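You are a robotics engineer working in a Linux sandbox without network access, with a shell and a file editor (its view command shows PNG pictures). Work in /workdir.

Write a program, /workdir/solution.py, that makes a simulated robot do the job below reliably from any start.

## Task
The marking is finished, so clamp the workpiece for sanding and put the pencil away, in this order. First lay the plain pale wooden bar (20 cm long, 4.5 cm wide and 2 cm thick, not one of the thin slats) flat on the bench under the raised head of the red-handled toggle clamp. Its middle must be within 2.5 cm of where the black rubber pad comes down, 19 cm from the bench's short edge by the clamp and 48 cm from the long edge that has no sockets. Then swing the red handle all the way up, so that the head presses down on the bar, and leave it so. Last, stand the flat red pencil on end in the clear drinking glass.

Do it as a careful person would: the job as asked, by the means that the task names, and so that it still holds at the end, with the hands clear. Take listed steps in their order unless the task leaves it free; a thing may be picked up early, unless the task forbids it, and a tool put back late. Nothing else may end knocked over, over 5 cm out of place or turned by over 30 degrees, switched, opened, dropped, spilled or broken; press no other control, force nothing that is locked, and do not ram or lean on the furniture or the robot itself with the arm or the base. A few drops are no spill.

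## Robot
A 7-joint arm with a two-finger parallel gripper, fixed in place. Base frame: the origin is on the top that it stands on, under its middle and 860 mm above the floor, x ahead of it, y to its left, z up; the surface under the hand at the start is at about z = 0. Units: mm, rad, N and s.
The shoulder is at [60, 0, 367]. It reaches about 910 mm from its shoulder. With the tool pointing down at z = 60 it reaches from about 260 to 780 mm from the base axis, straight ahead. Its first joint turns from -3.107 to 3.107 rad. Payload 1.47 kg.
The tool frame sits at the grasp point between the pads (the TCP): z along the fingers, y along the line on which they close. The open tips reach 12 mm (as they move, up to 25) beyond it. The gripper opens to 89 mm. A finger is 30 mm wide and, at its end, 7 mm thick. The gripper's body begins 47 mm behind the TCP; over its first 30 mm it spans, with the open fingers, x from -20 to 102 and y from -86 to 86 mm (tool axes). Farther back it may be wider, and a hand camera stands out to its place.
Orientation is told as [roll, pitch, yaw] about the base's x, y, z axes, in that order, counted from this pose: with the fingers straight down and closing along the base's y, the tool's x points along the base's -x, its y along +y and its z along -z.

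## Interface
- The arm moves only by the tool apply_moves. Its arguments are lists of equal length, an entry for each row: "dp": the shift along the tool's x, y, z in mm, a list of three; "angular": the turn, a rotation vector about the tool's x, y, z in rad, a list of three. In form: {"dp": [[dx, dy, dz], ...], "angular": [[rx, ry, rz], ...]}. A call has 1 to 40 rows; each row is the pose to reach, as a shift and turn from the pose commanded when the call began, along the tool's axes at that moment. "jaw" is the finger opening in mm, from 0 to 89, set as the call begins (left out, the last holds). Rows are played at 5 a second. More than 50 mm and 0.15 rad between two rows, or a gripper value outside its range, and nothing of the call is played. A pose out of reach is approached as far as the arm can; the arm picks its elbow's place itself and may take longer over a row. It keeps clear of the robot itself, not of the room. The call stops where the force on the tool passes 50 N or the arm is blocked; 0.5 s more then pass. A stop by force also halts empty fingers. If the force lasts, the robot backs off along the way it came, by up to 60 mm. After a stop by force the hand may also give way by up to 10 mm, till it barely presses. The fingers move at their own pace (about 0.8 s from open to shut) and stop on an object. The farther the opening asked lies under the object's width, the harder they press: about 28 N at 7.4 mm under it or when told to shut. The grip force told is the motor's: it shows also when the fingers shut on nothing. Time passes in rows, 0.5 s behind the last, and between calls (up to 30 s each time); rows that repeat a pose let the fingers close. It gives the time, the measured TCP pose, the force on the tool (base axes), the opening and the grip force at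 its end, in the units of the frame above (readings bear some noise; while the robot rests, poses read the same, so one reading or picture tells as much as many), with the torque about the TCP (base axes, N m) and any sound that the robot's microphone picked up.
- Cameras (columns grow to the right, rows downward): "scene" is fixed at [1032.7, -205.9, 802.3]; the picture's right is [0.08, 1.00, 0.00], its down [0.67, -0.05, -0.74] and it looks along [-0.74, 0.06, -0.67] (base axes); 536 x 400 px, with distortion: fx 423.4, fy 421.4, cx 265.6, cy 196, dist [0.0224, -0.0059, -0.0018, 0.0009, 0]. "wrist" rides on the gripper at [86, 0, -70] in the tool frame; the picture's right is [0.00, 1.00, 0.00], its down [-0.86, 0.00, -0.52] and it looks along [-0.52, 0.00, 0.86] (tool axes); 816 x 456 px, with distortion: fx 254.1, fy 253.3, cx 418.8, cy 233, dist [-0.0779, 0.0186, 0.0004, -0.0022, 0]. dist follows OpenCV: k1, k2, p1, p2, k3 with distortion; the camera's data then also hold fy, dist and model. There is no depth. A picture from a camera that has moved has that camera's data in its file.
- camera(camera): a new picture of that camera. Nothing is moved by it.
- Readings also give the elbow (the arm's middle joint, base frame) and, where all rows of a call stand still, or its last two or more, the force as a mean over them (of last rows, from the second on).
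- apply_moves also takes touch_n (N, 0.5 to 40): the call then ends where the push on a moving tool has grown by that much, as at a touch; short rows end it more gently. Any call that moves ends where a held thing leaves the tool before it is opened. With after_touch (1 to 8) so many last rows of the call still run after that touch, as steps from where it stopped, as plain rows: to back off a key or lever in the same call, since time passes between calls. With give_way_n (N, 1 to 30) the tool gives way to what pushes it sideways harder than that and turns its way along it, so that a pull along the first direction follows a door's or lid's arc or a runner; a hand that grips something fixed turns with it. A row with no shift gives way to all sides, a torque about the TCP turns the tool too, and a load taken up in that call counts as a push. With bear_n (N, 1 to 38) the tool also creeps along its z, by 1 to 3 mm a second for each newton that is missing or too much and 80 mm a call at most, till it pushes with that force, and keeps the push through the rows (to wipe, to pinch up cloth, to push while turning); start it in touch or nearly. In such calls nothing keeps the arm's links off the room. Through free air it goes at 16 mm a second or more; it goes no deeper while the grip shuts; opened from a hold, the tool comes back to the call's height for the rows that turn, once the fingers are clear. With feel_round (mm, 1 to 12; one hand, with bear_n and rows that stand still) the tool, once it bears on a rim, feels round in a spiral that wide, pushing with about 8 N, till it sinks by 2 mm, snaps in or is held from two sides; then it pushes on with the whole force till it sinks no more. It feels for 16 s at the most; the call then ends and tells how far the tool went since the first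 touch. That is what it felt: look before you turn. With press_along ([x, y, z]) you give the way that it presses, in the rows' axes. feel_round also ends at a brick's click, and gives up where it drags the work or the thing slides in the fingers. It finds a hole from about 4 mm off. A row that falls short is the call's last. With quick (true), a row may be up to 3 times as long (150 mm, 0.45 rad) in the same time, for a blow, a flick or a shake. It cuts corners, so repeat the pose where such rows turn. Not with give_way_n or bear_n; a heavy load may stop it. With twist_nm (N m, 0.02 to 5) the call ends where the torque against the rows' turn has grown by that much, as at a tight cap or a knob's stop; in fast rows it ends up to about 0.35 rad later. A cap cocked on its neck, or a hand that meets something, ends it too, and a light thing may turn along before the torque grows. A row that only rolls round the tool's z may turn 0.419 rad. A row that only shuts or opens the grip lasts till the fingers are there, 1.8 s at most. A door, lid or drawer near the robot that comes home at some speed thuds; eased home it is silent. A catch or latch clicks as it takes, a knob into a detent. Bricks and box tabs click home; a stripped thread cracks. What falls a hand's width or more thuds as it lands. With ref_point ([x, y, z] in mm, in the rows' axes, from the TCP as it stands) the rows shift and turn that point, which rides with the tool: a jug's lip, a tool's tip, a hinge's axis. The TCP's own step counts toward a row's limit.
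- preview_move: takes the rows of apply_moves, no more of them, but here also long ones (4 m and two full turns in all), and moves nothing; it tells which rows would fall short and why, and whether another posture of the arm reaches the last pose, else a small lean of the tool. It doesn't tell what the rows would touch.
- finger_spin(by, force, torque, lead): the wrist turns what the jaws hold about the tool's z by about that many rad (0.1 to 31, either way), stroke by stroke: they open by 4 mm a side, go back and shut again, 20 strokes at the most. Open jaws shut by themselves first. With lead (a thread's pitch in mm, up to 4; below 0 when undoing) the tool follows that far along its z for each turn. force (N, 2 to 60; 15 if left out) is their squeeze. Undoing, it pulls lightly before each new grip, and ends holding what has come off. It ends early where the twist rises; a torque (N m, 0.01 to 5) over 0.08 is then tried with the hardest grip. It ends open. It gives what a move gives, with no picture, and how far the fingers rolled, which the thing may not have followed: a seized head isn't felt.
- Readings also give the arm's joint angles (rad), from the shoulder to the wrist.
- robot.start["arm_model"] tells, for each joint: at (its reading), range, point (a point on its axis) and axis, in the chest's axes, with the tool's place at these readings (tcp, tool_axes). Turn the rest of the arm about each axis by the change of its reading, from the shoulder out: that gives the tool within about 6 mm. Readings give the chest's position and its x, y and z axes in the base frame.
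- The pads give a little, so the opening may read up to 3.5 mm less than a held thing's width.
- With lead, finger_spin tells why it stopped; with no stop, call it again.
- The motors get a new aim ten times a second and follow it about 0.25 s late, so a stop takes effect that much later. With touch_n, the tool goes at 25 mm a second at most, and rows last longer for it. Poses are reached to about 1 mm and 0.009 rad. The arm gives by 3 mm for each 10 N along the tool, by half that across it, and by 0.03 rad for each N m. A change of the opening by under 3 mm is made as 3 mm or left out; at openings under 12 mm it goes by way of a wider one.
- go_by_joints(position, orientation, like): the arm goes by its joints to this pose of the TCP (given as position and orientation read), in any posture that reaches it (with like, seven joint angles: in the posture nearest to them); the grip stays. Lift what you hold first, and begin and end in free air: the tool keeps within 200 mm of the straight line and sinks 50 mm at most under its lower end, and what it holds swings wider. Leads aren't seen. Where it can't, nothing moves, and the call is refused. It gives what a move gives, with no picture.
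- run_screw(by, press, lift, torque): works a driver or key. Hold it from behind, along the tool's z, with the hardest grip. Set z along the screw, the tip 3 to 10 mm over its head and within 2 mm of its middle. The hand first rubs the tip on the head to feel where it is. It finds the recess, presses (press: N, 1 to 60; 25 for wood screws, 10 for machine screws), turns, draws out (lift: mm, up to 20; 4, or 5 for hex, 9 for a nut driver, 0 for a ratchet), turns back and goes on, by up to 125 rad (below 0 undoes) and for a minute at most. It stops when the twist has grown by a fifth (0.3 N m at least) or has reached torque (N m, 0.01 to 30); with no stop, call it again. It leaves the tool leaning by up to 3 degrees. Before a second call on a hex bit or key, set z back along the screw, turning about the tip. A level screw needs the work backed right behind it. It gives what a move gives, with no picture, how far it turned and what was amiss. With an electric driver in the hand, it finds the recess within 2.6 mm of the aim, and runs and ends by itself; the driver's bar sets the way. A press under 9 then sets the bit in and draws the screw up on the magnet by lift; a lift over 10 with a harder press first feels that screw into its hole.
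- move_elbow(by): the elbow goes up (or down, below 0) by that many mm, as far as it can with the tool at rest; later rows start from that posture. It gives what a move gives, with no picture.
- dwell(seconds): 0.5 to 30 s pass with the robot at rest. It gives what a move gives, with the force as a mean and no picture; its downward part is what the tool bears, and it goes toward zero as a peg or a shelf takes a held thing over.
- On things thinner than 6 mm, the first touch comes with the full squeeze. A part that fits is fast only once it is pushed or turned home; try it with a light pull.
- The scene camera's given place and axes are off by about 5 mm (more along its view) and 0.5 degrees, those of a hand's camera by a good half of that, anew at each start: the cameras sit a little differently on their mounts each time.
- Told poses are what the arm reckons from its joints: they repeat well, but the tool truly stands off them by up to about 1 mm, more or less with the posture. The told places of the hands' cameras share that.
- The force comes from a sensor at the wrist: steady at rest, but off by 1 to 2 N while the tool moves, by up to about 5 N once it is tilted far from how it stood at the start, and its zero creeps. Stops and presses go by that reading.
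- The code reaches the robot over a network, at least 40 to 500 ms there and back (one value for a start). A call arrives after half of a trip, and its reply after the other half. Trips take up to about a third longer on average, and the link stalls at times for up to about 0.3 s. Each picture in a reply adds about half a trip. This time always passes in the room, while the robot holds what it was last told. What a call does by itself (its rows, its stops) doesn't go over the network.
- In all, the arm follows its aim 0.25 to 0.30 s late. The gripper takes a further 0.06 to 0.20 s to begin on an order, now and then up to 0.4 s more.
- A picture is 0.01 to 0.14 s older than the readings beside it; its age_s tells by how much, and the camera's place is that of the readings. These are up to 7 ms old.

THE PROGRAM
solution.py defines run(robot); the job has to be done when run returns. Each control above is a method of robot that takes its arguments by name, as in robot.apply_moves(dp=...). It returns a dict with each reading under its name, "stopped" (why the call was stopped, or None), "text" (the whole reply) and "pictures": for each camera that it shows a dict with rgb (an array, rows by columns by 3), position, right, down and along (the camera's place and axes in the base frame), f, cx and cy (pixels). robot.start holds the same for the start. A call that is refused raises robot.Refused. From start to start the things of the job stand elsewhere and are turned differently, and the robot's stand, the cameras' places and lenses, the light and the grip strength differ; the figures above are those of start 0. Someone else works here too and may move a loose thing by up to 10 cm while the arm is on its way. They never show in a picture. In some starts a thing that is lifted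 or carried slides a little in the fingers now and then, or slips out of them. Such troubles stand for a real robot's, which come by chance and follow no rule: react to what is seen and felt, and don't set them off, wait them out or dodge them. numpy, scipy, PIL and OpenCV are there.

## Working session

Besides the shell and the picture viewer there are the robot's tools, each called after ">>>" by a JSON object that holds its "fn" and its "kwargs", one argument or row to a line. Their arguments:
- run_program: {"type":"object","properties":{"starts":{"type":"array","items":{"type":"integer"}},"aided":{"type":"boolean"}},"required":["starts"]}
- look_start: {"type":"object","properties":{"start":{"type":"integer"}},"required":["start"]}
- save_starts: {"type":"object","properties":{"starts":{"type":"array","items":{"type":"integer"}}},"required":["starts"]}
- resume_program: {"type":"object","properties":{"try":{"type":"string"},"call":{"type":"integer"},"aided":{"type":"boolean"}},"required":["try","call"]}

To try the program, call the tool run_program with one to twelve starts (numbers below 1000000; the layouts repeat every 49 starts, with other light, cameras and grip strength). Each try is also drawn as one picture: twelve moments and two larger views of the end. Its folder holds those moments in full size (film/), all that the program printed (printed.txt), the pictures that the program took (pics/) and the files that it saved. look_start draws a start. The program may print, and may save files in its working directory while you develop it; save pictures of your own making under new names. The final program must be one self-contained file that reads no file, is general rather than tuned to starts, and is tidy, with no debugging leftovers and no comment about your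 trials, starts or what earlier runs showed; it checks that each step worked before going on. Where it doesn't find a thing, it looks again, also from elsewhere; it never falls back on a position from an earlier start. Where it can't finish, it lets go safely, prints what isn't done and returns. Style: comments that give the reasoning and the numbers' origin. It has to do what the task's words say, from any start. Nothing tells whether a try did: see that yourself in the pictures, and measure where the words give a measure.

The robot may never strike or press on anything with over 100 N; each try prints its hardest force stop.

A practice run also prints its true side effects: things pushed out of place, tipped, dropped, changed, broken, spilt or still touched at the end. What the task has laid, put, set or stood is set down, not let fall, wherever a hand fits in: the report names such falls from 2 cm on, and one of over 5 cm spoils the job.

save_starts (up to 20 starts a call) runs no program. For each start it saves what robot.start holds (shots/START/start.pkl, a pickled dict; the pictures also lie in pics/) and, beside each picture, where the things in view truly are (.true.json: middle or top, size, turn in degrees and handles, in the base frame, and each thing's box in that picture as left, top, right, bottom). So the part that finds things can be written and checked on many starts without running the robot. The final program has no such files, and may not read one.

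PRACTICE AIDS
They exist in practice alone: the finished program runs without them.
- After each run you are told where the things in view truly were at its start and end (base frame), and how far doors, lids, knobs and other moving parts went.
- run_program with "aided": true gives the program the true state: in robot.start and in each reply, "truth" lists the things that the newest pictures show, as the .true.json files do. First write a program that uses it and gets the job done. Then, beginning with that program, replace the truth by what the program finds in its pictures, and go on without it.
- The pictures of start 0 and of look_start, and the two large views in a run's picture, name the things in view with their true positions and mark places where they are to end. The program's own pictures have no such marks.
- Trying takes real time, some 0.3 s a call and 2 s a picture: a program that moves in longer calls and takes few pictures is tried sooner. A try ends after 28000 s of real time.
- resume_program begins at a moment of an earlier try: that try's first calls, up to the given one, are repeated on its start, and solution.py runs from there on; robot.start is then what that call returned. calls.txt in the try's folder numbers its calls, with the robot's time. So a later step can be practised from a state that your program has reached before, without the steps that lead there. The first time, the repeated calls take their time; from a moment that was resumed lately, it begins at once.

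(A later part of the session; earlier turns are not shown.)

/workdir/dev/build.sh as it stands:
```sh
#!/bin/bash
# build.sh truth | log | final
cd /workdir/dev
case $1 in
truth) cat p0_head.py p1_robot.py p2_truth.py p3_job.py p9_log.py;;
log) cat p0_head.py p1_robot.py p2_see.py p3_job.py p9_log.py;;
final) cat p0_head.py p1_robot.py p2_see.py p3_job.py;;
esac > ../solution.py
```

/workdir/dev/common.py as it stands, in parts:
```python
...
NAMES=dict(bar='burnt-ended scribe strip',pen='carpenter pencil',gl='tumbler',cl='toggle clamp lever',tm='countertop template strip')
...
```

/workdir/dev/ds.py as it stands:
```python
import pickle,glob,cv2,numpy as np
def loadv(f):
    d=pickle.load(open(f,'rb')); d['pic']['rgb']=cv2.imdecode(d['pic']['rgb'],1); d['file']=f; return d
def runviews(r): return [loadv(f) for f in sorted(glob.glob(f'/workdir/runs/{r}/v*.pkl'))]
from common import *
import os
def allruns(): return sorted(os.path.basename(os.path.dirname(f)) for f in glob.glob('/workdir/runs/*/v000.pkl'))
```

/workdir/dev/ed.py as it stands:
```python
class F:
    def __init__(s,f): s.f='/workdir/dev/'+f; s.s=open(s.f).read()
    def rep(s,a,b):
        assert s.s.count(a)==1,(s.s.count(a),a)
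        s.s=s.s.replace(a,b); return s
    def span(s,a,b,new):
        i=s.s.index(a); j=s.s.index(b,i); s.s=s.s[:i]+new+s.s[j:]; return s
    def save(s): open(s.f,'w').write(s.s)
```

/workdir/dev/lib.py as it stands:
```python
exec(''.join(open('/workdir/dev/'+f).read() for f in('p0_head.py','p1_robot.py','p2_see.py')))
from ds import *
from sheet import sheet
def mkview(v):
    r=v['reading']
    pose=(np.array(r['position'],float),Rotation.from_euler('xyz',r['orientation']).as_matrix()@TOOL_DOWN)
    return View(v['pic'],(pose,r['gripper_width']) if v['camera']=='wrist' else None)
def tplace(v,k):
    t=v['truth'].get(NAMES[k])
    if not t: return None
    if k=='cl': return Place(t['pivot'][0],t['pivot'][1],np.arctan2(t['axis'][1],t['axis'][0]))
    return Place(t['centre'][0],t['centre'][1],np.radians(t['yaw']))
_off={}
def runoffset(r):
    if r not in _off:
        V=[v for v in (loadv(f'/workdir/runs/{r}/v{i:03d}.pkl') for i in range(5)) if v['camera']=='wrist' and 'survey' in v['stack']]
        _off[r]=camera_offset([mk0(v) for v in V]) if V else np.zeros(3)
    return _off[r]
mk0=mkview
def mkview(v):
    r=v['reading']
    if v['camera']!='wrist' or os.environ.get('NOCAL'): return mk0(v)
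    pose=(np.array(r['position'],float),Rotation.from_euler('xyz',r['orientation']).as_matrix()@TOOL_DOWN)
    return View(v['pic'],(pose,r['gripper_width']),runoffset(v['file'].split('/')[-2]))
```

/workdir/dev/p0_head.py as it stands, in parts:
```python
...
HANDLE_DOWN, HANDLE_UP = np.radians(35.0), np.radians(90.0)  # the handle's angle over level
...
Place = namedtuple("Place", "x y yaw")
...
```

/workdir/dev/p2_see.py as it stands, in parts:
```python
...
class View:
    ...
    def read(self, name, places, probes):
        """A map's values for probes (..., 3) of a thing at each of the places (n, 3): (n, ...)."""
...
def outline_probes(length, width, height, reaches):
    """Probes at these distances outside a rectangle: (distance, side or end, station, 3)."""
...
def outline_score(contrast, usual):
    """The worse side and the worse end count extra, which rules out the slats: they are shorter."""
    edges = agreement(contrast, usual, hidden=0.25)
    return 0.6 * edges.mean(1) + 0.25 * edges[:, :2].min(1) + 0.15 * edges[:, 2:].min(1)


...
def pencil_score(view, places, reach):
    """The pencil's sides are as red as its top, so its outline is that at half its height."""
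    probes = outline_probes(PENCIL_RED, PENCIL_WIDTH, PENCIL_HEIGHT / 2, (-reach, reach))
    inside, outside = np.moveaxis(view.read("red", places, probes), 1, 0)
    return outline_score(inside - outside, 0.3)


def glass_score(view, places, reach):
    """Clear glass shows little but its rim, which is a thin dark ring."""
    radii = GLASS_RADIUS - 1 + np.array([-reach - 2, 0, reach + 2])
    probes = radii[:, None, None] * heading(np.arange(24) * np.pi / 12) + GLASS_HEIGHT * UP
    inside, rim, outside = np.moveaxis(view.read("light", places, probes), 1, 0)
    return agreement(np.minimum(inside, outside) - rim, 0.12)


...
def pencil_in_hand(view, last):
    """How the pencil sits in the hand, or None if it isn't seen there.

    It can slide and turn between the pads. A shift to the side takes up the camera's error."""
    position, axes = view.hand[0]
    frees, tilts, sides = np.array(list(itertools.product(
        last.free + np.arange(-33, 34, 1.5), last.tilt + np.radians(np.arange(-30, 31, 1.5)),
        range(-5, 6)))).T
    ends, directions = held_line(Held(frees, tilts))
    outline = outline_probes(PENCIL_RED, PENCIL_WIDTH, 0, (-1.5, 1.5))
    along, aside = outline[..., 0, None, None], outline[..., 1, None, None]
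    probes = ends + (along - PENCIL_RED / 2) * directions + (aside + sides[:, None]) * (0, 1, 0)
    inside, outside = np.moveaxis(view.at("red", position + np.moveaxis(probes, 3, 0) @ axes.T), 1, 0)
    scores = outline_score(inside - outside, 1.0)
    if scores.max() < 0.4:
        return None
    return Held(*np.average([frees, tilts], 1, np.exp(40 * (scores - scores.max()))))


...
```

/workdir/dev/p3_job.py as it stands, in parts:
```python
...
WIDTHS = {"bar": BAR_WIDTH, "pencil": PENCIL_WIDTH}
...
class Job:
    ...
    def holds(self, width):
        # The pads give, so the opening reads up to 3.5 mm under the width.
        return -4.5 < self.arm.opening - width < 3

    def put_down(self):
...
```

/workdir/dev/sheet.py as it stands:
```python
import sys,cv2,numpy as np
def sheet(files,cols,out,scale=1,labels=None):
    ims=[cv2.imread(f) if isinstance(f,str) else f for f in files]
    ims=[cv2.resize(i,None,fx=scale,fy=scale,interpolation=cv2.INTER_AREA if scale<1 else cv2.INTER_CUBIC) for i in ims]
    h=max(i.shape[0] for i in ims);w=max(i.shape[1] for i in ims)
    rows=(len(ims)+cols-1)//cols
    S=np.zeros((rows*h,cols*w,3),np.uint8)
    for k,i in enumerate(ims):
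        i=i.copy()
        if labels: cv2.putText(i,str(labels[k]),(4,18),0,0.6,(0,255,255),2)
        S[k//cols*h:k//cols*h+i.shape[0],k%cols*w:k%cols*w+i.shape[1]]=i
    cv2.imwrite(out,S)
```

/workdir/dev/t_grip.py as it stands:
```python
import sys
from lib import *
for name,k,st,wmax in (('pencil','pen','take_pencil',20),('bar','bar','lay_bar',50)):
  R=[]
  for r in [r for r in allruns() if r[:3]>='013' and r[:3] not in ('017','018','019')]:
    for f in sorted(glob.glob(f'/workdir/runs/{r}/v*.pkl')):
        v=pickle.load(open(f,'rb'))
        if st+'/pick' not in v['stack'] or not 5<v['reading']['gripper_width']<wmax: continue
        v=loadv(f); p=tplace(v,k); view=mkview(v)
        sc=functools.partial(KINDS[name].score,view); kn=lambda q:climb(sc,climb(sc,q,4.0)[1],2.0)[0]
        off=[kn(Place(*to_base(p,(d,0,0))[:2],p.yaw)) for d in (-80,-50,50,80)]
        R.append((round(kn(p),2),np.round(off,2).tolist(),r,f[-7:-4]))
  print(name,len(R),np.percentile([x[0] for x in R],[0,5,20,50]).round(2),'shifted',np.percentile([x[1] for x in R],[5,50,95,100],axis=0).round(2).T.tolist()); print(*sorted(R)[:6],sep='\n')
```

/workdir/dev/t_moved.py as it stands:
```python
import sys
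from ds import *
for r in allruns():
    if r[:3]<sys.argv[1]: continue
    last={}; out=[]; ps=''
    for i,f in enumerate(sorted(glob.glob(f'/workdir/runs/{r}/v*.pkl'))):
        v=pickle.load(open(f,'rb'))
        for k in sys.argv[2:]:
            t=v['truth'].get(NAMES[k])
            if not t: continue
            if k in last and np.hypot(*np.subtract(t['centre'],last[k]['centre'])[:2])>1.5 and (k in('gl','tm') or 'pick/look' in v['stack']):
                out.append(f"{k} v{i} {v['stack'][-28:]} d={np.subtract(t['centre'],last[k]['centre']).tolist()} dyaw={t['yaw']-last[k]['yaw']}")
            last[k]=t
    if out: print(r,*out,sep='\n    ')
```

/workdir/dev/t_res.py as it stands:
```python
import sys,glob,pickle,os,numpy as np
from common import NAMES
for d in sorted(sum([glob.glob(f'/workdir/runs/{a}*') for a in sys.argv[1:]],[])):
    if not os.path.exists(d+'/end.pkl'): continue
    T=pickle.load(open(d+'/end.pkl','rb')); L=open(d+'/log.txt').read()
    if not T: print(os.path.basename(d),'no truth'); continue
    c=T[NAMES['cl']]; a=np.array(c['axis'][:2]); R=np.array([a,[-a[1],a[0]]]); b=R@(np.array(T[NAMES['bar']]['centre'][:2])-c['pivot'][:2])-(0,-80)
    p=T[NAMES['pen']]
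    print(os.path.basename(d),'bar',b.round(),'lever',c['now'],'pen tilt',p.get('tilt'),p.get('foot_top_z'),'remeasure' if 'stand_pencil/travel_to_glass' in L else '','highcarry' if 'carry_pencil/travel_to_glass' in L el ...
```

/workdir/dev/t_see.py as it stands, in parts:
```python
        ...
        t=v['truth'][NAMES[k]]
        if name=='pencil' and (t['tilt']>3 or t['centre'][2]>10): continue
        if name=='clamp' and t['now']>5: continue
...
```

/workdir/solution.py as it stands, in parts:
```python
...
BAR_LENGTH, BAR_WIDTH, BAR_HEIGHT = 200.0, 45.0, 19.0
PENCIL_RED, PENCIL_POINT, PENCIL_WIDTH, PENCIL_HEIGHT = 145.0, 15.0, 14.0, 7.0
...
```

```bash
cd /workdir/dev; python3 t_res.py 022; grep -E "PIC|^[a-z]|left the" ../runs/022_start347/log.txt | cut -c1-150 | sed -n 17,62p; python3 - <<'EOF'
from lib import *
v=loadv('/workdir/runs/022_start347/v040.pkl'); print(v['truth'][NAMES['pen']])
EOF
```

```text
022_start1142 bar [-0. -1.] lever 54.1 pen tilt 82 [12.0, 156.0]   surveys 5 preview 0
022_start1439 bar [0. 0.] lever 54.1 pen tilt 80 [12.0, 156.0]   surveys 5 preview 0
022_start148 bar [0. 0.] lever 54.0 pen tilt 82 [12.0, 157.0]   surveys 5 preview 0
022_start1538 bar [ 1. -1.] lever 54.1 pen tilt 79 [12.0, 156.0]   surveys 5 preview 0
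022_start1839 bar [-1. -2.] lever 54.1 pen tilt 78 [12.0, 155.0]   surveys 5 preview 0
022_start248 bar [-2. -2.] lever 54.1 pen tilt 81 [12.0, 156.0]   surveys 5 preview 0
022_start347 bar [ 0. -1.] lever 54.1 pen tilt 90 [0.0, 14.0]   surveys 62 preview 0
022_start545 bar [-1.  0.] lever 54.1 pen tilt 81 [12.0, 156.0]   surveys 5 preview 0
022_start61 bar [1. 2.] lever 54.1 pen tilt 80 [12.0, 156.0]   surveys 5 preview 0
022_start644 bar [ 1. -1.] lever 54.1 pen tilt 82 [12.0, 157.0]   surveys 5 preview 0
022_start841 bar [-3.  0.] lever 54.1 pen tilt 80 [12.0, 156.0]   surveys 5 preview 0
022_start945 bar [1. 1.] lever 54.1 pen tilt 80 [12.0, 156.0]   surveys 5 preview 0
  #69 stand_pencil/take_pencil/locate/see_close/look_down_on/look PIC v016 wrist
  #76 stand_pencil/take_pencil/pick/look PIC v017 wrist
  #78 stand_pencil/take_pencil/pick/look PIC v018 wrist
  #83 stand_pencil/take_pencil/pick/look PIC v019 wrist
stand_pencil: the fingers didn't close on the pencil as planned
  #89 stand_pencil/measure_glass/locate/see_close/look_down_on/look PIC v020 wrist
  #93 stand_pencil/measure_glass/look_down_on/look PIC v021 wrist
  #97 stand_pencil/take_pencil/locate/see_close/look_down_on/look PIC v022 wrist
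  #99 stand_pencil/take_pencil/locate/see_close/look_down_on/look PIC v023 wrist
  #104 stand_pencil/take_pencil/pick/look PIC v024 wrist
  #106 stand_pencil/take_pencil/pick/look PIC v025 wrist
  #111 stand_pencil/take_pencil/pick/look PIC v026 wrist
  #114 stand_pencil/carry_pencil apply t=202.8 p=[527.4, -89.6, 146.6] F=[0.3, -0.3, 0.1] w=0.0 q=[-0.8, 0.6, 0.5, 1.9, -0.0, 1.1, 0.7]  stopped in ro
stand_pencil: stopped in row 15: the held thing left the tool; the commanded pose is now the measured one
  #118 stand_pencil/measure_glass/locate/see_close/look_down_on/look PIC v027 wrist
  #122 stand_pencil/measure_glass/look_down_on/look PIC v028 wrist
  #126 stand_pencil/take_pencil/locate/see_close/look_down_on/look PIC v029 wrist
  #130 stand_pencil/take_pencil/locate/survey/look PIC v030 wrist
  #131 stand_pencil/take_pencil/locate/survey/look PIC v031 scene
  #135 stand_pencil/take_pencil/locate/survey/look PIC v032 wrist
  #138 stand_pencil/take_pencil/locate/survey/look PIC v033 wrist
  #141 stand_pencil/take_pencil/locate/survey/look PIC v034 wrist
  #142 stand_pencil/take_pencil/locate/survey/look PIC v035 scene
  #145 stand_pencil/take_pencil/locate/see_close/look_down_on/look PIC v036 wrist
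  #148 stand_pencil/take_pencil/locate/see_close/look_down_on/look PIC v037 wrist
  #150 stand_pencil/take_pencil/locate/see_close/look_down_on/look PIC v038 wrist
  #154 stand_pencil/take_pencil/locate/survey/look PIC v039 wrist
  #155 stand_pencil/take_pencil/locate/survey/look PIC v040 scene
  #158 stand_pencil/take_pencil/locate/survey/look PIC v041 wrist
  #161 stand_pencil/take_pencil/locate/survey/look PIC v042 wrist
  #164 stand_pencil/take_pencil/locate/survey/look PIC v043 wrist
  #165 stand_pencil/take_pencil/locate/survey/look PIC v044 scene
  #169 stand_pencil/take_pencil/locate/see_close/look_down_on/look PIC v045 wrist
  #173 stand_pencil/take_pencil/locate/see_close/look_down_on/look PIC v046 wrist
  #175 stand_pencil/take_pencil/locate/see_close/look_down_on/look PIC v047 wrist
stand_pencil: the pencil isn't seen
  #179 stand_pencil/measure_glass/locate/see_close/look_down_on/look PIC v048 wrist
  #183 stand_pencil/measure_glass/look_down_on/look PIC v049 wrist
  #186 stand_pencil/take_pencil/locate/see_close/look_down_on/look PIC v050 wrist
  #193 stand_pencil/take_pencil/pick/look PIC v051 wrist
stand_pencil: the pencil isn't where it was
  #196 stand_pencil/measure_glass/locate/see_close/look_down_on/look PIC v052 wrist
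  #200 stand_pencil/measure_glass/look_down_on/look PIC v053 wrist
  #203 stand_pencil/take_pencil/locate/see_close/look_down_on/look PIC v054 wrist
  #205 stand_pencil/take_pencil/locate/survey/look PIC v055 wrist
  #206 stand_pencil/take_pencil/locate/survey/look PIC v056 scene
{'name': 'carpenter pencil', 'centre': [509.0, -61.0, 7.0], 'size': [145.0, 14.0, 7.0], 'yaw': -43.0, 'tilt': 90, 'foot_top_z': [0.0, 14.0]}
```

```bash
cd /workdir/dev; OMP_NUM_THREADS=1 python3 t_draw.py 022_start347 pencil 22 29 50 51;  python3 - <<'EOF'
import cv2
a=cv2.imread('a.png'); cv2.imwrite('a.png',cv2.resize(a,None,fx=.75,fy=.75,interpolation=cv2.INTER_AREA))
EOF
python3 t_moved.py 022 gl tm pen
```

```text
22 encil/locate/see_close/look_down_on/look at truth 0.99 [-1.6  0.6] | [(0.99, [-2.0, 1.0], 1), (0.99, [-2.0, 1.0], 0), (0.99, [-2.0, 1.0], -1)]
29 encil/locate/see_close/look_down_on/look at truth 0.71 [ 0.2 -1.7] | [(0.71, [0.0, -2.0], 0), (0.71, [0.0, -2.0], 0), (0.71, [-0.0, -2.0], 0)]
50 encil/locate/see_close/look_down_on/look at truth 0.73 [-0.6  1.1] | [(0.72, [-1.0, 1.0], 0), (0.72, [-0.0, 1.0], 0), (0.72, [-1.0, 1.0], 0)]
51 stand_pencil/take_pencil/pick/look at truth 0.57 [-0.7 -0.8] | [(0.57, [-0.0, -1.0], -1), (0.57, [-0.0, -1.0], -1), (0.57, [-0.0, -1.0], -1)]
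022_start1839
    pen v19 pencil/take_pencil/pick/look d=[-2.0, 0.0, 0.0] dyaw=-1.0
022_start347
    pen v19 pencil/take_pencil/pick/look d=[83.0, -44.0, 0.0] dyaw=-1.0
022_start945
    pen v24 pencil/take_pencil/pick/look d=[-77.0, 44.0, 0.0] dyaw=3.0
```

View /workdir/dev/a.png

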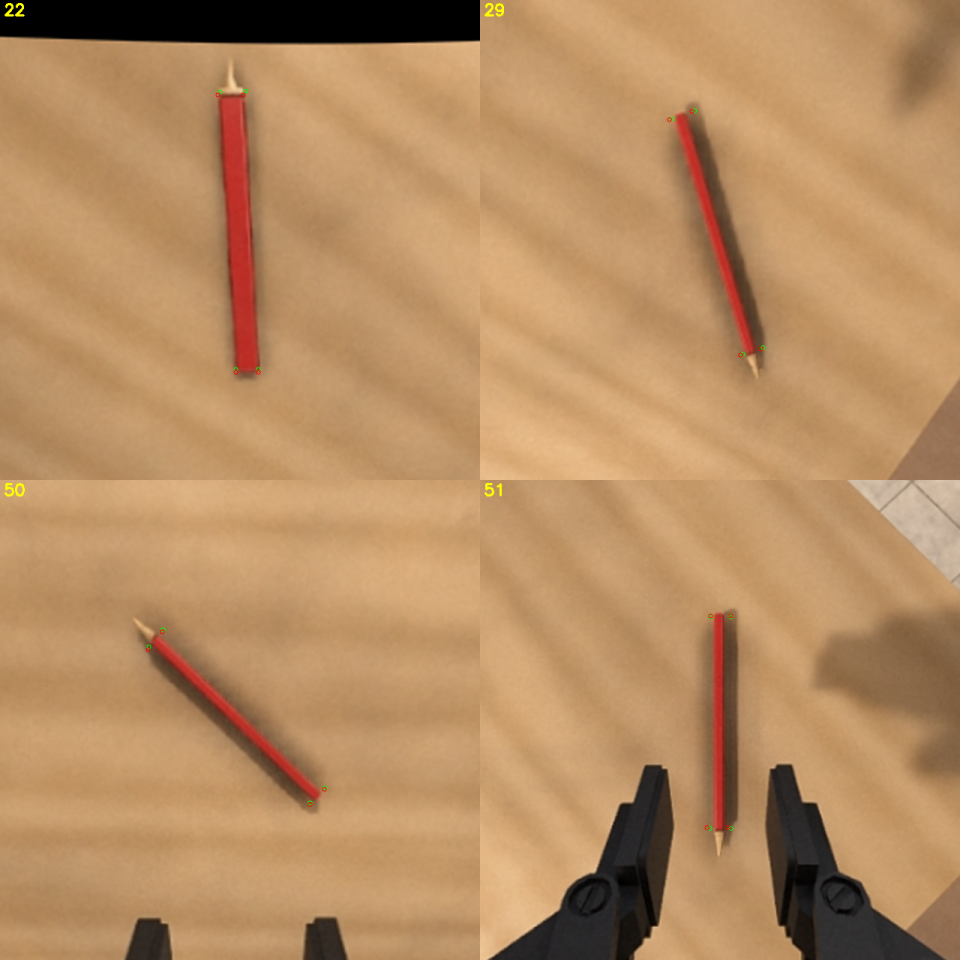

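```bash
cd /workdir/dev; grep -n "PENCIL_WIDTH\|WIDTHS\|holds(" p2_see.py p3_job.py | cut -c1-170; sed -i "s/if name=='pencil' and (t\['tilt'\]>3 or t\['centre'\]\[2\]>10): continue/if name=='pencil' and t['centre'][2]>10: continue/" t_see.py;  OMP_NUM_THREADS=1 FROM=021 timeout 550 python3 t_see.py pencil
```

```text
p2_see.py:136:    probes = outline_probes(PENCIL_RED, PENCIL_WIDTH, PENCIL_HEIGHT / 2, (-reach, reach))
p2_see.py:286:    corner = (-FINGER_HALF_WIDTH + 1.5, 0, tip_reach(PENCIL_WIDTH) - 2)
p2_see.py:299:    outline = outline_probes(PENCIL_RED, PENCIL_WIDTH, 0, (-1.5, 1.5))
p3_job.py:7:WIDTHS = {"bar": BAR_WIDTH, "pencil": PENCIL_WIDTH}
p3_job.py:104:        self.felt = {name: [] for name in WIDTHS}  # blocks for what a finger met beside a thing
p3_job.py:125:            things["pencil"] = [Block(pencil, PENCIL_RED / 2 + 5, PENCIL_WIDTH / 2, 0, PENCIL_HEIGHT, 0)]
p3_job.py:327:        planned, width = self.places[name], WIDTHS[name]
p3_job.py:365:        if moved or not self.holds(width):
p3_job.py:370:    def holds(self, width):
p3_job.py:467:            if not self.holds(BAR_WIDTH):
p3_job.py:577:                    + path_crowding(path[:2], PENCIL_WIDTH, blocks, load)
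p3_job.py:599:                cost = (way_in.cost + path_crowding(carry[1:], PENCIL_WIDTH, blocks, load)
p3_job.py:614:                opening = opening_for(PENCIL_WIDTH, grip)
p3_job.py:629:        if not self.holds(PENCIL_WIDTH):
p3_job.py:725:        if self.in_hand and self.holds(PENCIL_WIDTH):
pencil pick0 31 true [0.46 0.85 0.86] false [0.42 0.47 0.5 ] rms [1.  1.1 0.7] max [2.6 3.5 2.3] toolbias [-0.7  0.2]
   worst [('1_start61', 19, 0.46, 0.43), ('2_start347', 19, 0.59, 0.36), ('1_start61', 28, 0.86, 0.5), ('2_start841', 24, 0.86, 0.48), ('2_start545', 23, 0.86, 0.47)]
pencil pick110 33 true [0.57 0.99 0.99] false [0.35 0.46 0.5 ] rms [1.1 0.9 0.4] max [2.8 2.1 0.9] toolbias [-0.5 -0.2]
   worst [('2_start347', 51, 0.57, 0.36), ('2_start347', 139, 0.59, 0.36), ('1_start58', 17, 0.99, 0.5), ('2_start841', 22, 1.0, 0.49), ('1_start62', 22, 0.99, 0.47)]
pencil pick45 32 true [0.5  0.99 1.  ] false [0.38 0.47 0.56] rms [1.  0.9 0.6] max [2.3 2.  1.6] toolbias [-0.6 -0.1]
   worst [('2_start347', 140, 0.5, 0.38), ('1_start58', 18, 0.99, 0.56), ('2_start1839', 18, 1.0, 0.5), ('1_start62', 23, 0.99, 0.48), ('2_start248', 18, 1.0, 0.47)]
pencil top 54 true [0.69 0.7  0.98] false [0.3  0.45 0.51] rms [1.3 1.4 0.3] max [2.8 3.2 0.7] toolbias [ 0.8 -0.8]
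   worst [('2_start347', 89, 0.69, 0.31), ('2_start347', 69, 0.71, 0.3), ('2_start347', 60, 0.71, 0.3), ('2_start347', 54, 0.7, 0.29), ('2_start347', 45, 0.72, 0.31)]
```

```bash
cd /workdir/dev; python3 - <<'EOF'
from ed import F
f=F('p2_see.py')
f.span('''    """The pencil's sides are as red as its top''','''

def glass_score''','''    """The pencil's sides are as red as its top, so its outline is that at half its height.

    It lies flat or, after a fall, on its narrow edge."""
    scores = []
    for width, height in itertools.permutations((PENCIL_WIDTH, PENCIL_HEIGHT)):
        probes = outline_probes(PENCIL_RED, width, height / 2, (-reach, reach))
        inside, outside = np.moveaxis(view.read("red", places, probes), 1, 0)
        scores.append(outline_score(inside - outside, 0.3))
    return np.max(scores, 0)
''')
f.rep('''    position, axes = view.hand[0]
    frees''','''    (position, axes), opening = view.hand
    frees''')
f.rep("outline = outline_probes(PENCIL_RED, PENCIL_WIDTH, 0, (-1.5, 1.5))","outline = outline_probes(PENCIL_RED, max(opening, PENCIL_HEIGHT), 0, (-1.5, 1.5))")
f.save()
f=F('p3_job.py')
f.rep('''WIDTHS = {"bar": BAR_WIDTH, "pencil": PENCIL_WIDTH}''','''WIDTHS = {"bar": [BAR_WIDTH], "pencil": [PENCIL_WIDTH, PENCIL_HEIGHT]}  # as the fingers may find them''')
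f.rep("planned, width = self.places[name], WIDTHS[name]","planned, width = self.places[name], max(WIDTHS[name])")
f.rep("if moved or not self.holds(width):","if moved or not self.holds(name):")
f.rep('''    def holds(self, width):''','''    def holds(self, name):''')
f.rep("        return -4.5 < self.arm.opening - width < 3\n","        return any(-4.5 < self.arm.opening - width < 3 for width in WIDTHS[name])\n")
f.rep("self.holds(BAR_WIDTH)",'self.holds("bar")')
f.rep("if not self.holds(PENCIL_WIDTH)",'if not self.holds("pencil")')
f.rep("and self.holds(PENCIL_WIDTH)",'and self.holds("pencil")')
f.save()
EOF
./build.sh log; python3 -m py_compile ../solution.py && echo ok; sed -n 112,120p ../runs/022_start347/calls.txt | cut -c1-150; (OMP_NUM_THREADS=1 python3 t_grip.py | head -8 > /tmp/o2.txt &); OMP_NUM_THREADS=1 FROM=021 timeout 550 python3 t_see.py pencil; cat /tmp/o2.txt
```

```text
ok
112 197.8 s preview_move
113 199.2 s apply_moves
114 202.8 s apply_moves
115 204.1 s apply_moves
116 206.3 s go_by_joints
117 208.9 s go_by_joints
118 209.1 s camera
119 212.7 s go_by_joints
120 215.1 s go_by_joints
pencil pick0 31 true [0.46 0.85 0.86] false [0.41 0.48 0.51] rms [1.  0.9 0.7] max [2.6 2.2 2.3] toolbias [-0.6  0.1]
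   worst [('1_start61', 19, 0.46, 0.43), ('2_start347', 19, 0.59, 0.39), ('1_start62', 24, 0.86, 0.51), ('1_start61', 28, 0.86, 0.5), ('1_start60', 19, 0.86, 0.48)]
pencil pick110 33 true [0.99 0.99 0.99] false [0.39 0.49 0.5 ] rms [1.1 0.9 0.4] max [2.8 2.1 0.9] toolbias [-0.5 -0.2]
   worst [('1_start58', 17, 0.99, 0.5), ('1_start62', 22, 0.99, 0.49), ('2_start248', 17, 0.99, 0.49), ('2_start841', 22, 1.0, 0.49), ('1_start66', 21, 0.99, 0.46)]
pencil pick45 32 true [0.99 0.99 1.  ] false [0.39 0.46 0.56] rms [0.9 0.9 0.5] max [2.3 2.  1. ] toolbias [-0.6 -0.1]
   worst [('1_start58', 18, 0.99, 0.56), ('1_start62', 23, 0.99, 0.48), ('2_start248', 18, 1.0, 0.48), ('2_start1839', 18, 1.0, 0.46), ('1_start69', 18, 1.0, 0.46)]
pencil top 54 true [0.96 0.98 0.99] false [0.35 0.48 0.51] rms [1.3 1.4 0.3] max [2.8 3.2 0.7] toolbias [ 0.8 -0.8]
   worst [('1_start62', 21, 0.99, 0.51), ('2_start248', 16, 0.98, 0.49), ('2_start347', 138, 0.99, 0.49), ('2_start347', 54, 0.99, 0.49), ('2_start347', 134, 0.99, 0.48)]
pencil 76 [0.45 0.84 0.86 0.86] shifted [[0.29, 0.38, 0.42, 0.42], [0.35, 0.42, 0.49, 0.5], [0.35, 0.37, 0.49, 0.51], [0.28, 0.31, 0.4, 0.43]]
(0.45, [0.29, 0.32, 0.35, 0.18], '021_start61', '019')
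(0.79, [0.42, 0.48, 0.38, 0.26], '014_start16', '031')
(0.82, [0.42, 0.49, 0.4, 0.25], '014_start16', '024')
(0.83, [0.32, 0.37, 0.43, 0.36], '020_start27', '028')
(0.84, [0.3, 0.35, 0.39, 0.29], '016_start7', '041')
(0.84, [0.32, 0.38, 0.43, 0.36], '016_start6', '034')
bar 92 [0.39 0.47 0.49 0.55] shifted [[0.24, 0.32, 0.42, 0.53], [0.25, 0.4, 0.52, 0.59], [0.24, 0.36, 0.51, 0.62], [0.23, 0.29, 0.42, 0.51]]
```

```bash
cd /workdir/dev; cat > mk_resume.py <<'EOF'
# mk_resume.py RUN VIEW : solution.py that begins with clamp shut and places as true at that view (dev only)
import sys,subprocess
from lib import *
r,i=sys.argv[1],int(sys.argv[2]); v=loadv(f'/workdir/runs/{r}/v{i:03d}.pkl')
P=lambda k:'Place(*%s)'%[float(x) for x in tplace(v,k)]
hook=f'''
def _find(self):
    self.clamp={P('cl')}; self.handle=HANDLE_UP; self.camera_offset=np.array({runoffset(r).tolist()})
    self.places.update(bar={P('bar')},glass={P('gl')},pencil={P('pen')})
Job.find_things=_find
'''
s=''.join(open(f).read() for f in('p0_head.py','p1_robot.py','p2_see.py','p3_job.py'))+hook+open('p9_log.py').read()
open('/workdir/solution.py','w').write(s); print(hook)
EOF
python3 mk_resume.py 022_start347 29
```

```text
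def _find(self):
    self.clamp=Place(*[510.0, -430.0, 3.141592653589793]); self.handle=HANDLE_UP; self.camera_offset=np.array([0.0, 2.5, 5.5])
    self.places.update(bar=Place(*[510.0, -349.0, -3.141592653589793]),glass=Place(*[57.0, -357.0, -2.949606435870417]),pencil=Place(*[509.0, -61.0, -0.7504915783575618]))
Job.find_things=_find
```

>>> {"fn": "resume_program", "kwargs": {
  "try": "022_start347",
  "call": 117,
  "aided": true
}}

```text
start 347: the program ran to its end; ended at 1046 s after 519 calls; force stops 0; side effects: none; picture: runs/023_start347/film.png
truly, at the start (base frame, mm): burnt-ended scribe strip middle [238.0, -402.0, 10.0], turned 180.0 degrees; toggle clamp lever middle [510.0, -453.0, 80.0], turned to -0.0 degrees (shut 0.0, open 55.0); carpenter pencil middle [442.0, -45.0, 4.0], turned -59.0 degrees; tumbler middle [57.0, -357.0, 46.0], turned -169.0 degrees; countertop template strip middle [80.0, -263.0, 3.0], turned 180.0 degrees; battery charger middle [330.0, -600.0, 24.0], turned 180.0 degrees; charger cord middle [181.0, -595.0, 12.0]
truly, at the end (base frame, mm): burnt-ended scribe strip middle [510.0, -349.0, 9.0], turned -180.0 degrees; toggle clamp lever middle [510.0, -413.0, 83.0], turned to 54.1 degrees (shut 0.0, open 55.0); carpenter pencil middle [40.0, -357.0, 85.0], turned -102.0 degrees; tumbler middle [57.0, -357.0, 46.0], turned -169.0 degrees; pull tray middle [610.0, -610.0, 20.0], turned -90.0 degrees; short drawer pull middle [603.0, -610.0, 10.0], turned -90.0 degrees; short drawer pull middle [642.0, -611.0, 10.0], turned -90.0 degrees; short drawer pull middle [561.0, -609.0, 10.0], turned -90.0 degrees; battery charger middle [330.0, -600.0, 24.0], turned 180.0 degrees
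truly, parts that move: toggle clamp lever turns from 0 (shut) to 55 (open) degrees: -0 at the start, -0 to 54.1 on the way, 54.1 at the end; glue gun switch slides from 0 (shut) to 12 (open) mm: 0 at the start, 0 to 0 on the way, 0 at the end; outlet test button slides from 0 (shut) to 3 (open) mm: -0 at the start, -0 to -0 on the way, -0 at the end; outlet reset button slides from 0 (shut) to 3 (open) mm: -0 at the start, -0 to -0 on the way, -0 at the end; screwdriver bit turns from 0 (shut) to 360 (open) degrees: 0 at the start, 0 to 0 on the way, 0 at the end; hot glue gun trigger turns from 0 (shut) to 18 (open) degrees: -0 at the start, -0 to -0 on the way, -0 at the end; screwdriver direction switch slides from 0 (shut) to 16 (open) mm: 8 at the start, 8 to 8 on the way, 8 at the end; left cleat screw slides from 0 (shut) to 17 (open) mm: 0 at the start, 0 to 0 on the way, 0 at the end
stand_pencil: stopped in row 14: the held thing left the tool; the commanded pose is now the measured one
stand_pencil: the pencil isn't seen
stand_pencil: the pencil isn't seen
stand_pencil: the pencil isn't seen
stand_pencil: the pencil isn't seen
stand_pencil: the pencil isn't seen
stand_pencil: the pencil isn't seen
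stand_pencil: the pencil isn't seen
Giving up: stand_pencil didn't succeed
Not done: standing the pencil in the glass
cpu 121
```

```bash
cd /workdir/dev; cut -c1-215 ../runs/023_start347/log.txt | sed -n 8,48p; python3 - <<'EOF'
from lib import *
ims=[]
for i in range(3,12):
    v=loadv(f'/workdir/runs/023_start347/v{i:03d}.pkl'); print(i,v['stack'][-50:],v['truth'][NAMES['pen']])
EOF
```

```text
  #8 stand_pencil/take_pencil/locate/see_close/look_down_on/begin/travel go_by t=223.2 p=[337.8, -261.9, 250.6] F=[-0.2, -0.2, 0.3] w=34.0 q=[-0.9, -0.2, 0.0, 2.5, 0.4, 0.8, -1.6]  
  #9 stand_pencil/take_pencil/locate/see_close/look_down_on/begin/travel go_by t=225.4 p=[476.3, -118.1, 239.7] F=[0.2, -0.4, 0.2] w=34.0 q=[-0.4, -0.0, 0.0, 2.4, 0.4, 0.8, -1.7]  
  #10 stand_pencil/take_pencil/locate/see_close/look_down_on/look PIC v002 wrist
  #11 stand_pencil/take_pencil/pick/begin/travel go_by t=228.5 p=[522.7, -100.3, 193.9] F=[-0.1, -0.4, 0.3] w=34.0 q=[-0.5, 0.4, 0.2, 1.9, 0.2, 1.1, -2.2]  
  #12 stand_pencil/take_pencil/pick/begin/travel go_by t=230.7 p=[544.0, -95.7, 138.6] F=[0.2, -0.6, -0.1] w=34.0 q=[-0.6, 0.8, 0.3, 1.5, 0.0, 1.4, -2.7]  
  #14 stand_pencil/take_pencil/pick/set_jaw apply t=231.7 p=[544.1, -95.7, 138.7] F=[0.1, -0.5, -0.1] w=34.0 q=[-0.6, 0.8, 0.3, 1.5, 0.0, 1.4, -2.7]  
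  #15 stand_pencil/take_pencil/pick apply t=232.6 p=[543.8, -95.0, 138.5] F=[0.3, -0.6, -0.4] w=34.0 q=[-0.6, 0.8, 0.3, 1.5, 0.0, 1.4, -2.7]  
  #16 stand_pencil/take_pencil/pick/look PIC v003 wrist
  #17 stand_pencil/take_pencil/pick apply t=234.6 p=[545.6, -95.2, 73.9] F=[0.2, -0.5, 0.2] w=34.0 q=[-0.5, 0.9, 0.3, 1.5, 0.0, 1.3, -2.7]  
  #18 stand_pencil/take_pencil/pick/look PIC v004 wrist
  #19 stand_pencil/take_pencil/pick apply t=236.0 p=[544.9, -94.4, 56.7] F=[0.0, -0.4, -0.1] w=34.0 q=[-0.5, 1.0, 0.3, 1.5, 0.0, 1.3, -2.7]  
  #20 stand_pencil/take_pencil/pick/feel_down apply t=239.9 p=[545.3, -94.5, 29.3] F=[-0.4, -0.7, 0.6] w=34.0 q=[-0.5, 1.0, 0.3, 1.4, -0.0, 1.3, -2.7]  stopped in row 16: the force on the tool changed by as much as 
  #21 stand_pencil/take_pencil/pick apply t=240.8 p=[544.8, -94.4, 30.3] F=[-0.1, -0.6, -0.1] w=34.0 q=[-0.5, 1.0, 0.3, 1.4, -0.0, 1.3, -2.7]  
  #22 stand_pencil/take_pencil/pick/set_jaw apply t=242.2 p=[544.9, -94.3, 30.7] F=[0.0, -0.3, 0.3] w=6.8 q=[-0.5, 1.0, 0.3, 1.4, -0.0, 1.3, -2.7]  
  #23 stand_pencil/take_pencil/pick/look PIC v005 wrist
  #25 stand_pencil/carry_pencil apply t=247.4 p=[545.1, -94.7, 50.6] F=[0.0, -0.4, -0.3] w=6.8 q=[-0.5, 1.0, 0.3, 1.5, 0.0, 1.3, -2.7]  
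  #26 stand_pencil/carry_pencil apply t=250.5 p=[386.2, -242.2, 51.6] F=[0.0, -0.5, 0.0] w=0.0 q=[-1.0, 0.7, 0.2, 2.0, 0.2, 1.0, -2.7]  stopped in row 14: the held thing left the tool; the commanded pose is
stand_pencil: stopped in row 14: the held thing left the tool; the commanded pose is now the measured one
  #27 recover/set_jaw apply t=252.0 p=[386.6, -242.2, 51.4] F=[-0.1, -0.6, -0.1] w=34.0 q=[-1.0, 0.7, 0.2, 2.0, 0.2, 1.0, -2.7]  
  #29 recover/back_off apply t=254.4 p=[386.1, -242.1, 161.5] F=[-0.1, -0.5, -0.4] w=34.0 q=[-1.0, 0.4, 0.2, 2.0, 0.3, 1.2, -2.7]  
  #30 stand_pencil/measure_glass/locate/see_close/look_down_on/begin/travel go_by t=256.8 p=[211.2, -372.3, 200.1] F=[0.0, -0.4, 0.0] w=34.0 q=[-1.4, 0.2, 0.1, 2.1, 0.2, 1.2, -2.6]  
  #31 stand_pencil/measure_glass/locate/see_close/look_down_on/begin/travel go_by t=258.2 p=[0.6, -389.3, 240.4] F=[0.3, -0.5, 0.2] w=34.0 q=[-1.6, 0.0, -0.2, 2.3, 0.2, 1.0, -2.5] like [-1.8, 0.0, 0.0, 2.3, 0.2, 1.1
  #32 stand_pencil/measure_glass/locate/see_close/look_down_on/look PIC v006 wrist
  #33 stand_pencil/measure_glass/look_down_on/begin/travel go_by t=262.0 p=[42.4, -382.0, 236.3] F=[0.1, -0.1, 0.1] w=34.0 q=[-1.5, -0.1, -0.1, 2.4, 0.0, 1.0, -1.1]  
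  #34 stand_pencil/measure_glass/look_down_on/begin/travel go_by t=264.4 p=[87.2, -376.0, 236.0] F=[-0.4, -0.1, 0.0] w=34.0 q=[-1.5, -0.1, 0.0, 2.5, -0.2, 0.9, 0.3]  
  #35 stand_pencil/measure_glass/look_down_on/begin/travel go_by t=266.8 p=[135.9, -367.2, 240.0] F=[0.2, 0.0, 0.3] w=34.0 q=[-1.3, -0.2, 0.0, 2.6, -0.4, 0.8, 1.6]  
  #36 stand_pencil/measure_glass/look_down_on/look PIC v007 wrist
  #37 stand_pencil/take_pencil/locate/see_close/look_down_on/begin/travel go_by t=268.9 p=[291.4, -272.7, 240.7] F=[0.4, -0.2, 0.4] w=34.0 q=[-0.8, -0.3, 0.0, 2.6, -0.4, 0.8, 1.6]  
  #38 stand_pencil/take_pencil/locate/see_close/look_down_on/begin/travel go_by t=270.4 p=[376.9, -122.4, 240.4] F=[0.0, 0.0, 0.5] w=34.0 q=[-0.3, -0.4, 0.0, 2.7, -0.4, 0.8, 1.6]  
  #39 stand_pencil/take_pencil/locate/see_close/look_down_on/look PIC v008 wrist
  #40 stand_pencil/take_pencil/pick/begin/travel go_by t=274.5 p=[393.4, -158.3, 214.2] F=[0.3, 0.1, 0.2] w=34.0 q=[-0.4, -0.0, 0.1, 2.4, -0.2, 0.9, 0.2]  
  #41 stand_pencil/take_pencil/pick/begin/travel go_by t=276.9 p=[412.4, -179.2, 175.4] F=[0.0, 0.0, 0.0] w=34.0 q=[-0.7, 0.3, 0.2, 2.2, -0.0, 1.1, -1.2]  
  #42 stand_pencil/take_pencil/pick/begin/travel go_by t=279.4 p=[437.7, -197.0, 138.2] F=[-0.1, -0.4, -0.3] w=34.0 q=[-0.9, 0.6, 0.3, 1.9, 0.2, 1.2, -2.7]  
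  #44 stand_pencil/take_pencil/pick/set_jaw apply t=280.4 p=[437.6, -196.7, 138.3] F=[-0.1, -0.4, -0.2] w=34.0 q=[-0.9, 0.6, 0.3, 1.9, 0.2, 1.2, -2.7]  
  #45 stand_pencil/take_pencil/pick apply t=281.4 p=[436.9, -196.6, 138.6] F=[-0.1, -0.5, -0.4] w=34.0 q=[-0.9, 0.6, 0.3, 1.9, 0.2, 1.2, -2.7]  
  #46 stand_pencil/take_pencil/pick/look PIC v009 wrist
  #47 stand_pencil/take_pencil/pick apply t=283.4 p=[436.5, -197.3, 73.7] F=[0.1, -0.4, -0.2] w=34.0 q=[-0.9, 0.7, 0.3, 1.9, 0.1, 1.1, -2.7]  
  #48 stand_pencil/take_pencil/pick/look PIC v010 wrist
  #49 stand_pencil/take_pencil/pick apply t=284.8 p=[436.0, -197.1, 57.0] F=[0.2, -0.7, 0.0] w=34.0 q=[-0.9, 0.7, 0.3, 1.9, 0.1, 1.1, -2.7]  
  #50 stand_pencil/take_pencil/pick/feel_down apply t=288.6 p=[435.7, -196.1, 29.1] F=[-0.2, -0.7, 0.5] w=34.0 q=[-0.9, 0.8, 0.3, 1.9, 0.1, 1.0, -2.7]  stopped in row 16: the force on the tool changed by as much as 
  #51 stand_pencil/take_pencil/pick apply t=289.5 p=[435.7, -196.0, 30.1] F=[0.0, -0.5, -0.2] w=34.0 q=[-0.9, 0.8, 0.3, 1.9, 0.1, 1.0, -2.7]  
3 stand_pencil/take_pencil/pick/look {'name': 'carpenter pencil', 'centre': [509.0, -61.0, 7.0], 'size': [145.0, 14.0, 7.0], 'yaw': -43.0, 'tilt': 90, 'foot_top_z': [0.0, 14.0]}
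4 stand_pencil/take_pencil/pick/look {'name': 'carpenter pencil', 'centre': [509.0, -61.0, 7.0], 'size': [145.0, 14.0, 7.0], 'yaw': -43.0, 'tilt': 90, 'foot_top_z': [0.0, 14.0]}
5 stand_pencil/take_pencil/pick/look {'name': 'carpenter pencil', 'centre': [509.0, -61.0, 7.0], 'size': [145.0, 14.0, 7.0], 'yaw': -42.0, 'tilt': 90, 'foot_top_z': [0.0, 14.0]}
6 l/measure_glass/locate/see_close/look_down_on/look {'name': 'carpenter pencil', 'centre': [418.0, -152.0, 7.0], 'size': [145.0, 14.0, 7.0], 'yaw': -68.0, 'tilt': 90, 'foot_top_z': [0.0, 14.0]}
7 stand_pencil/measure_glass/look_down_on/look {'name': 'carpenter pencil', 'centre': [418.0, -152.0, 7.0], 'size': [145.0, 14.0, 7.0], 'yaw': -68.0, 'tilt': 90, 'foot_top_z': [0.0, 14.0]}
8 cil/take_pencil/locate/see_close/look_down_on/look {'name': 'carpenter pencil', 'centre': [418.0, -152.0, 7.0], 'size': [145.0, 14.0, 7.0], 'yaw': -68.0, 'tilt': 90, 'foot_top_z': [0.0, 14.0]}
9 stand_pencil/take_pencil/pick/look {'name': 'carpenter pencil', 'centre': [418.0, -152.0, 7.0], 'size': [145.0, 14.0, 7.0], 'yaw': -68.0, 'tilt': 90, 'foot_top_z': [0.0, 14.0]}
10 stand_pencil/take_pencil/pick/look {'name': 'carpenter pencil', 'centre': [418.0, -152.0, 7.0], 'size': [145.0, 14.0, 7.0], 'yaw': -68.0, 'tilt': 90, 'foot_top_z': [0.0, 14.0]}
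11 stand_pencil/take_pencil/pick/look {'name': 'carpenter pencil', 'centre': [418.0, -152.0, 7.0], 'size': [145.0, 14.0, 7.0], 'yaw': -68.0, 'tilt': 90, 'foot_top_z': [0.0, 14.0]}
```

```bash
cd /workdir/dev; cut -c1-135 ../runs/023_start347/log.txt | sed -n 49,72p; python3 - <<'EOF'
from lib import *
V=[loadv(f'/workdir/runs/023_start347/v{i:03d}.pkl') for i in range(12,18)]
for v in V: print(v['stack'][-50:],v['truth'][NAMES['pen']])
ims=[cv2.resize(v['pic']['rgb'][...,::-1],(816,456)) for v in V[1:5]]
cv2.imwrite('a.png',np.vstack([np.hstack(ims[:2]),np.hstack(ims[2:])]))
EOF
```

```text
  #52 stand_pencil/take_pencil/pick/set_jaw apply t=291.0 p=[435.6, -196.0, 30.1] F=[0.1, -0.5, -0.1] w=6.8 q=[-0.9, 0.8, 0.3, 1.9, 0.1
  #53 stand_pencil/take_pencil/pick/look PIC v011 wrist
  #55 stand_pencil/carry_pencil apply t=295.5 p=[435.9, -196.2, 50.1] F=[-0.1, -0.6, -0.3] w=6.8 q=[-0.9, 0.8, 0.3, 1.9, 0.1, 1.1, -2.7
  #56 stand_pencil/carry_pencil apply t=304.1 p=[195.9, -356.1, 154.1] F=[0.2, -0.2, -0.2] w=6.8 q=[-0.5, 0.5, -0.3, 2.1, -0.5, 1.2, -0
  #57 stand_pencil/carry_pencil apply t=306.4 p=[144.5, -357.9, 240.1] F=[0.2, -0.2, -0.4] w=6.8 q=[-0.5, 0.2, -0.4, 2.2, -0.6, 1.4, -0
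  #58 stand_pencil/look PIC v012 wrist
  #59 stand_pencil/lower_pencil apply t=309.3 p=[64.0, -356.4, 247.8] F=[0.1, -0.2, -0.2] w=6.8 q=[-0.6, 0.1, -0.5, 2.4, -0.8, 1.3, -0.
  #60 stand_pencil/lower_pencil/look PIC v013 wrist
  #61 stand_pencil/lower_pencil apply t=310.6 p=[64.7, -357.2, 252.4] F=[0.2, -0.3, -0.3] w=6.8 q=[-0.6, 0.0, -0.5, 2.4, -0.8, 1.3, -0.
  #62 stand_pencil/lower_pencil/feel_down apply t=319.3 p=[64.3, -356.6, 172.3] F=[0.3, -0.1, 0.1] w=6.8 q=[-0.6, 0.3, -0.5, 2.4, -0.8,
  #63 stand_pencil/lower_pencil/feel_down apply t=321.3 p=[64.7, -357.4, 159.8] F=[0.2, -0.2, 0.0] w=6.8 q=[-0.6, 0.3, -0.5, 2.4, -0.8,
  #64 stand_pencil/lower_pencil apply t=323.4 p=[52.7, -356.6, 158.6] F=[0.4, -0.4, -0.3] w=6.8 q=[-0.7, 0.3, -0.5, 2.4, -0.8, 1.0, -0.
  #65 stand_pencil/lower_pencil/feel_down apply t=326.8 p=[52.1, -357.1, 135.9] F=[0.4, 0.0, 0.7] w=6.8 q=[-0.7, 0.4, -0.5, 2.4, -0.8, 
  #66 stand_pencil/set_jaw apply t=328.1 p=[52.0, -357.1, 135.9] F=[0.2, -0.3, 0.2] w=34.0 q=[-0.7, 0.4, -0.5, 2.4, -0.8, 1.0, -0.5]  
  #67 stand_pencil apply t=330.6 p=[105.9, -356.4, 180.8] F=[-0.2, -0.3, -0.4] w=34.0 q=[-0.6, 0.3, -0.4, 2.3, -0.7, 1.2, -0.6]  
  #68 stand_pencil/look PIC v014 wrist
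  #69 stand_pencil/look_down_on/begin/travel go_by t=332.6 p=[70.8, -312.1, 230.4] F=[0.1, -0.3, 0.0] w=34.0 q=[-1.1, -0.2, -0.3, 2.6, 
  #70 stand_pencil/look_down_on/begin/travel go_by t=334.2 p=[23.7, -300.1, 310.1] F=[-0.1, 0.1, 0.4] w=34.0 q=[-1.6, -0.8, -0.1, 2.8, 
  #71 stand_pencil/look_down_on/look PIC v015 wrist
  #72 stand_pencil/measure_glass/locate/see_close/look_down_on/begin/travel go_by t=336.7 p=[-0.1, -322.9, 240.0] F=[0.1, 0.0, 0.4] w=3
  #73 stand_pencil/measure_glass/locate/see_close/look_down_on/look PIC v016 wrist
  #74 stand_pencil/measure_glass/look_down_on/begin/travel go_by t=339.8 p=[22.6, -368.5, 252.2] F=[0.1, 0.0, 0.2] w=34.0 q=[-1.5, -0.2
  #75 stand_pencil/measure_glass/look_down_on/begin/travel go_by t=342.3 p=[50.3, -412.1, 255.7] F=[0.1, 0.0, 0.2] w=34.0 q=[-1.5, 0.0,
  #76 stand_pencil/measure_glass/look_down_on/begin/travel go_by t=344.6 p=[62.6, -456.2, 240.5] F=[-0.1, -0.2, -0.1] w=34.0 q=[-1.2, 0
stand_pencil/look {'name': 'carpenter pencil', 'centre': [126.0, -358.0, 191.0], 'size': [145.0, 14.0, 7.0], 'yaw': -179.0, 'tilt': 90, 'foot_top_z': [118.0, 264.0]}
stand_pencil/lower_pencil/look {'name': 'carpenter pencil', 'centre': [44.0, -356.0, 197.0], 'size': [145.0, 14.0, 7.0], 'yaw': -176.0, 'tilt': 90, 'foot_top_z': [125.0, 270.0]}
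stand_pencil/look {'name': 'carpenter pencil', 'centre': [36.0, -358.0, 85.0], 'size': [145.0, 14.0, 7.0], 'yaw': -155.0, 'tilt': 89, 'foot_top_z': [12.0, 158.0]}
stand_pencil/look_down_on/look {'name': 'carpenter pencil', 'centre': [41.0, -355.0, 85.0], 'size': [145.0, 14.0, 7.0], 'yaw': 42.0, 'tilt': 91, 'foot_top_z': [12.0, 157.0]}
l/measure_glass/locate/see_close/look_down_on/look {'name': 'carpenter pencil', 'centre': [40.0, -356.0, 85.0], 'size': [145.0, 14.0, 7.0], 'yaw': 76.0, 'tilt': 91, 'foot_top_z': [12.0, 157.0]}
stand_pencil/measure_glass/look_down_on/look {'name': 'carpenter pencil', 'centre': [40.0, -357.0, 85.0], 'size': [145.0, 14.0, 7.0], 'yaw': -102.0, 'tilt': 90, 'foot_top_z': [12.0, 157.0]}
```

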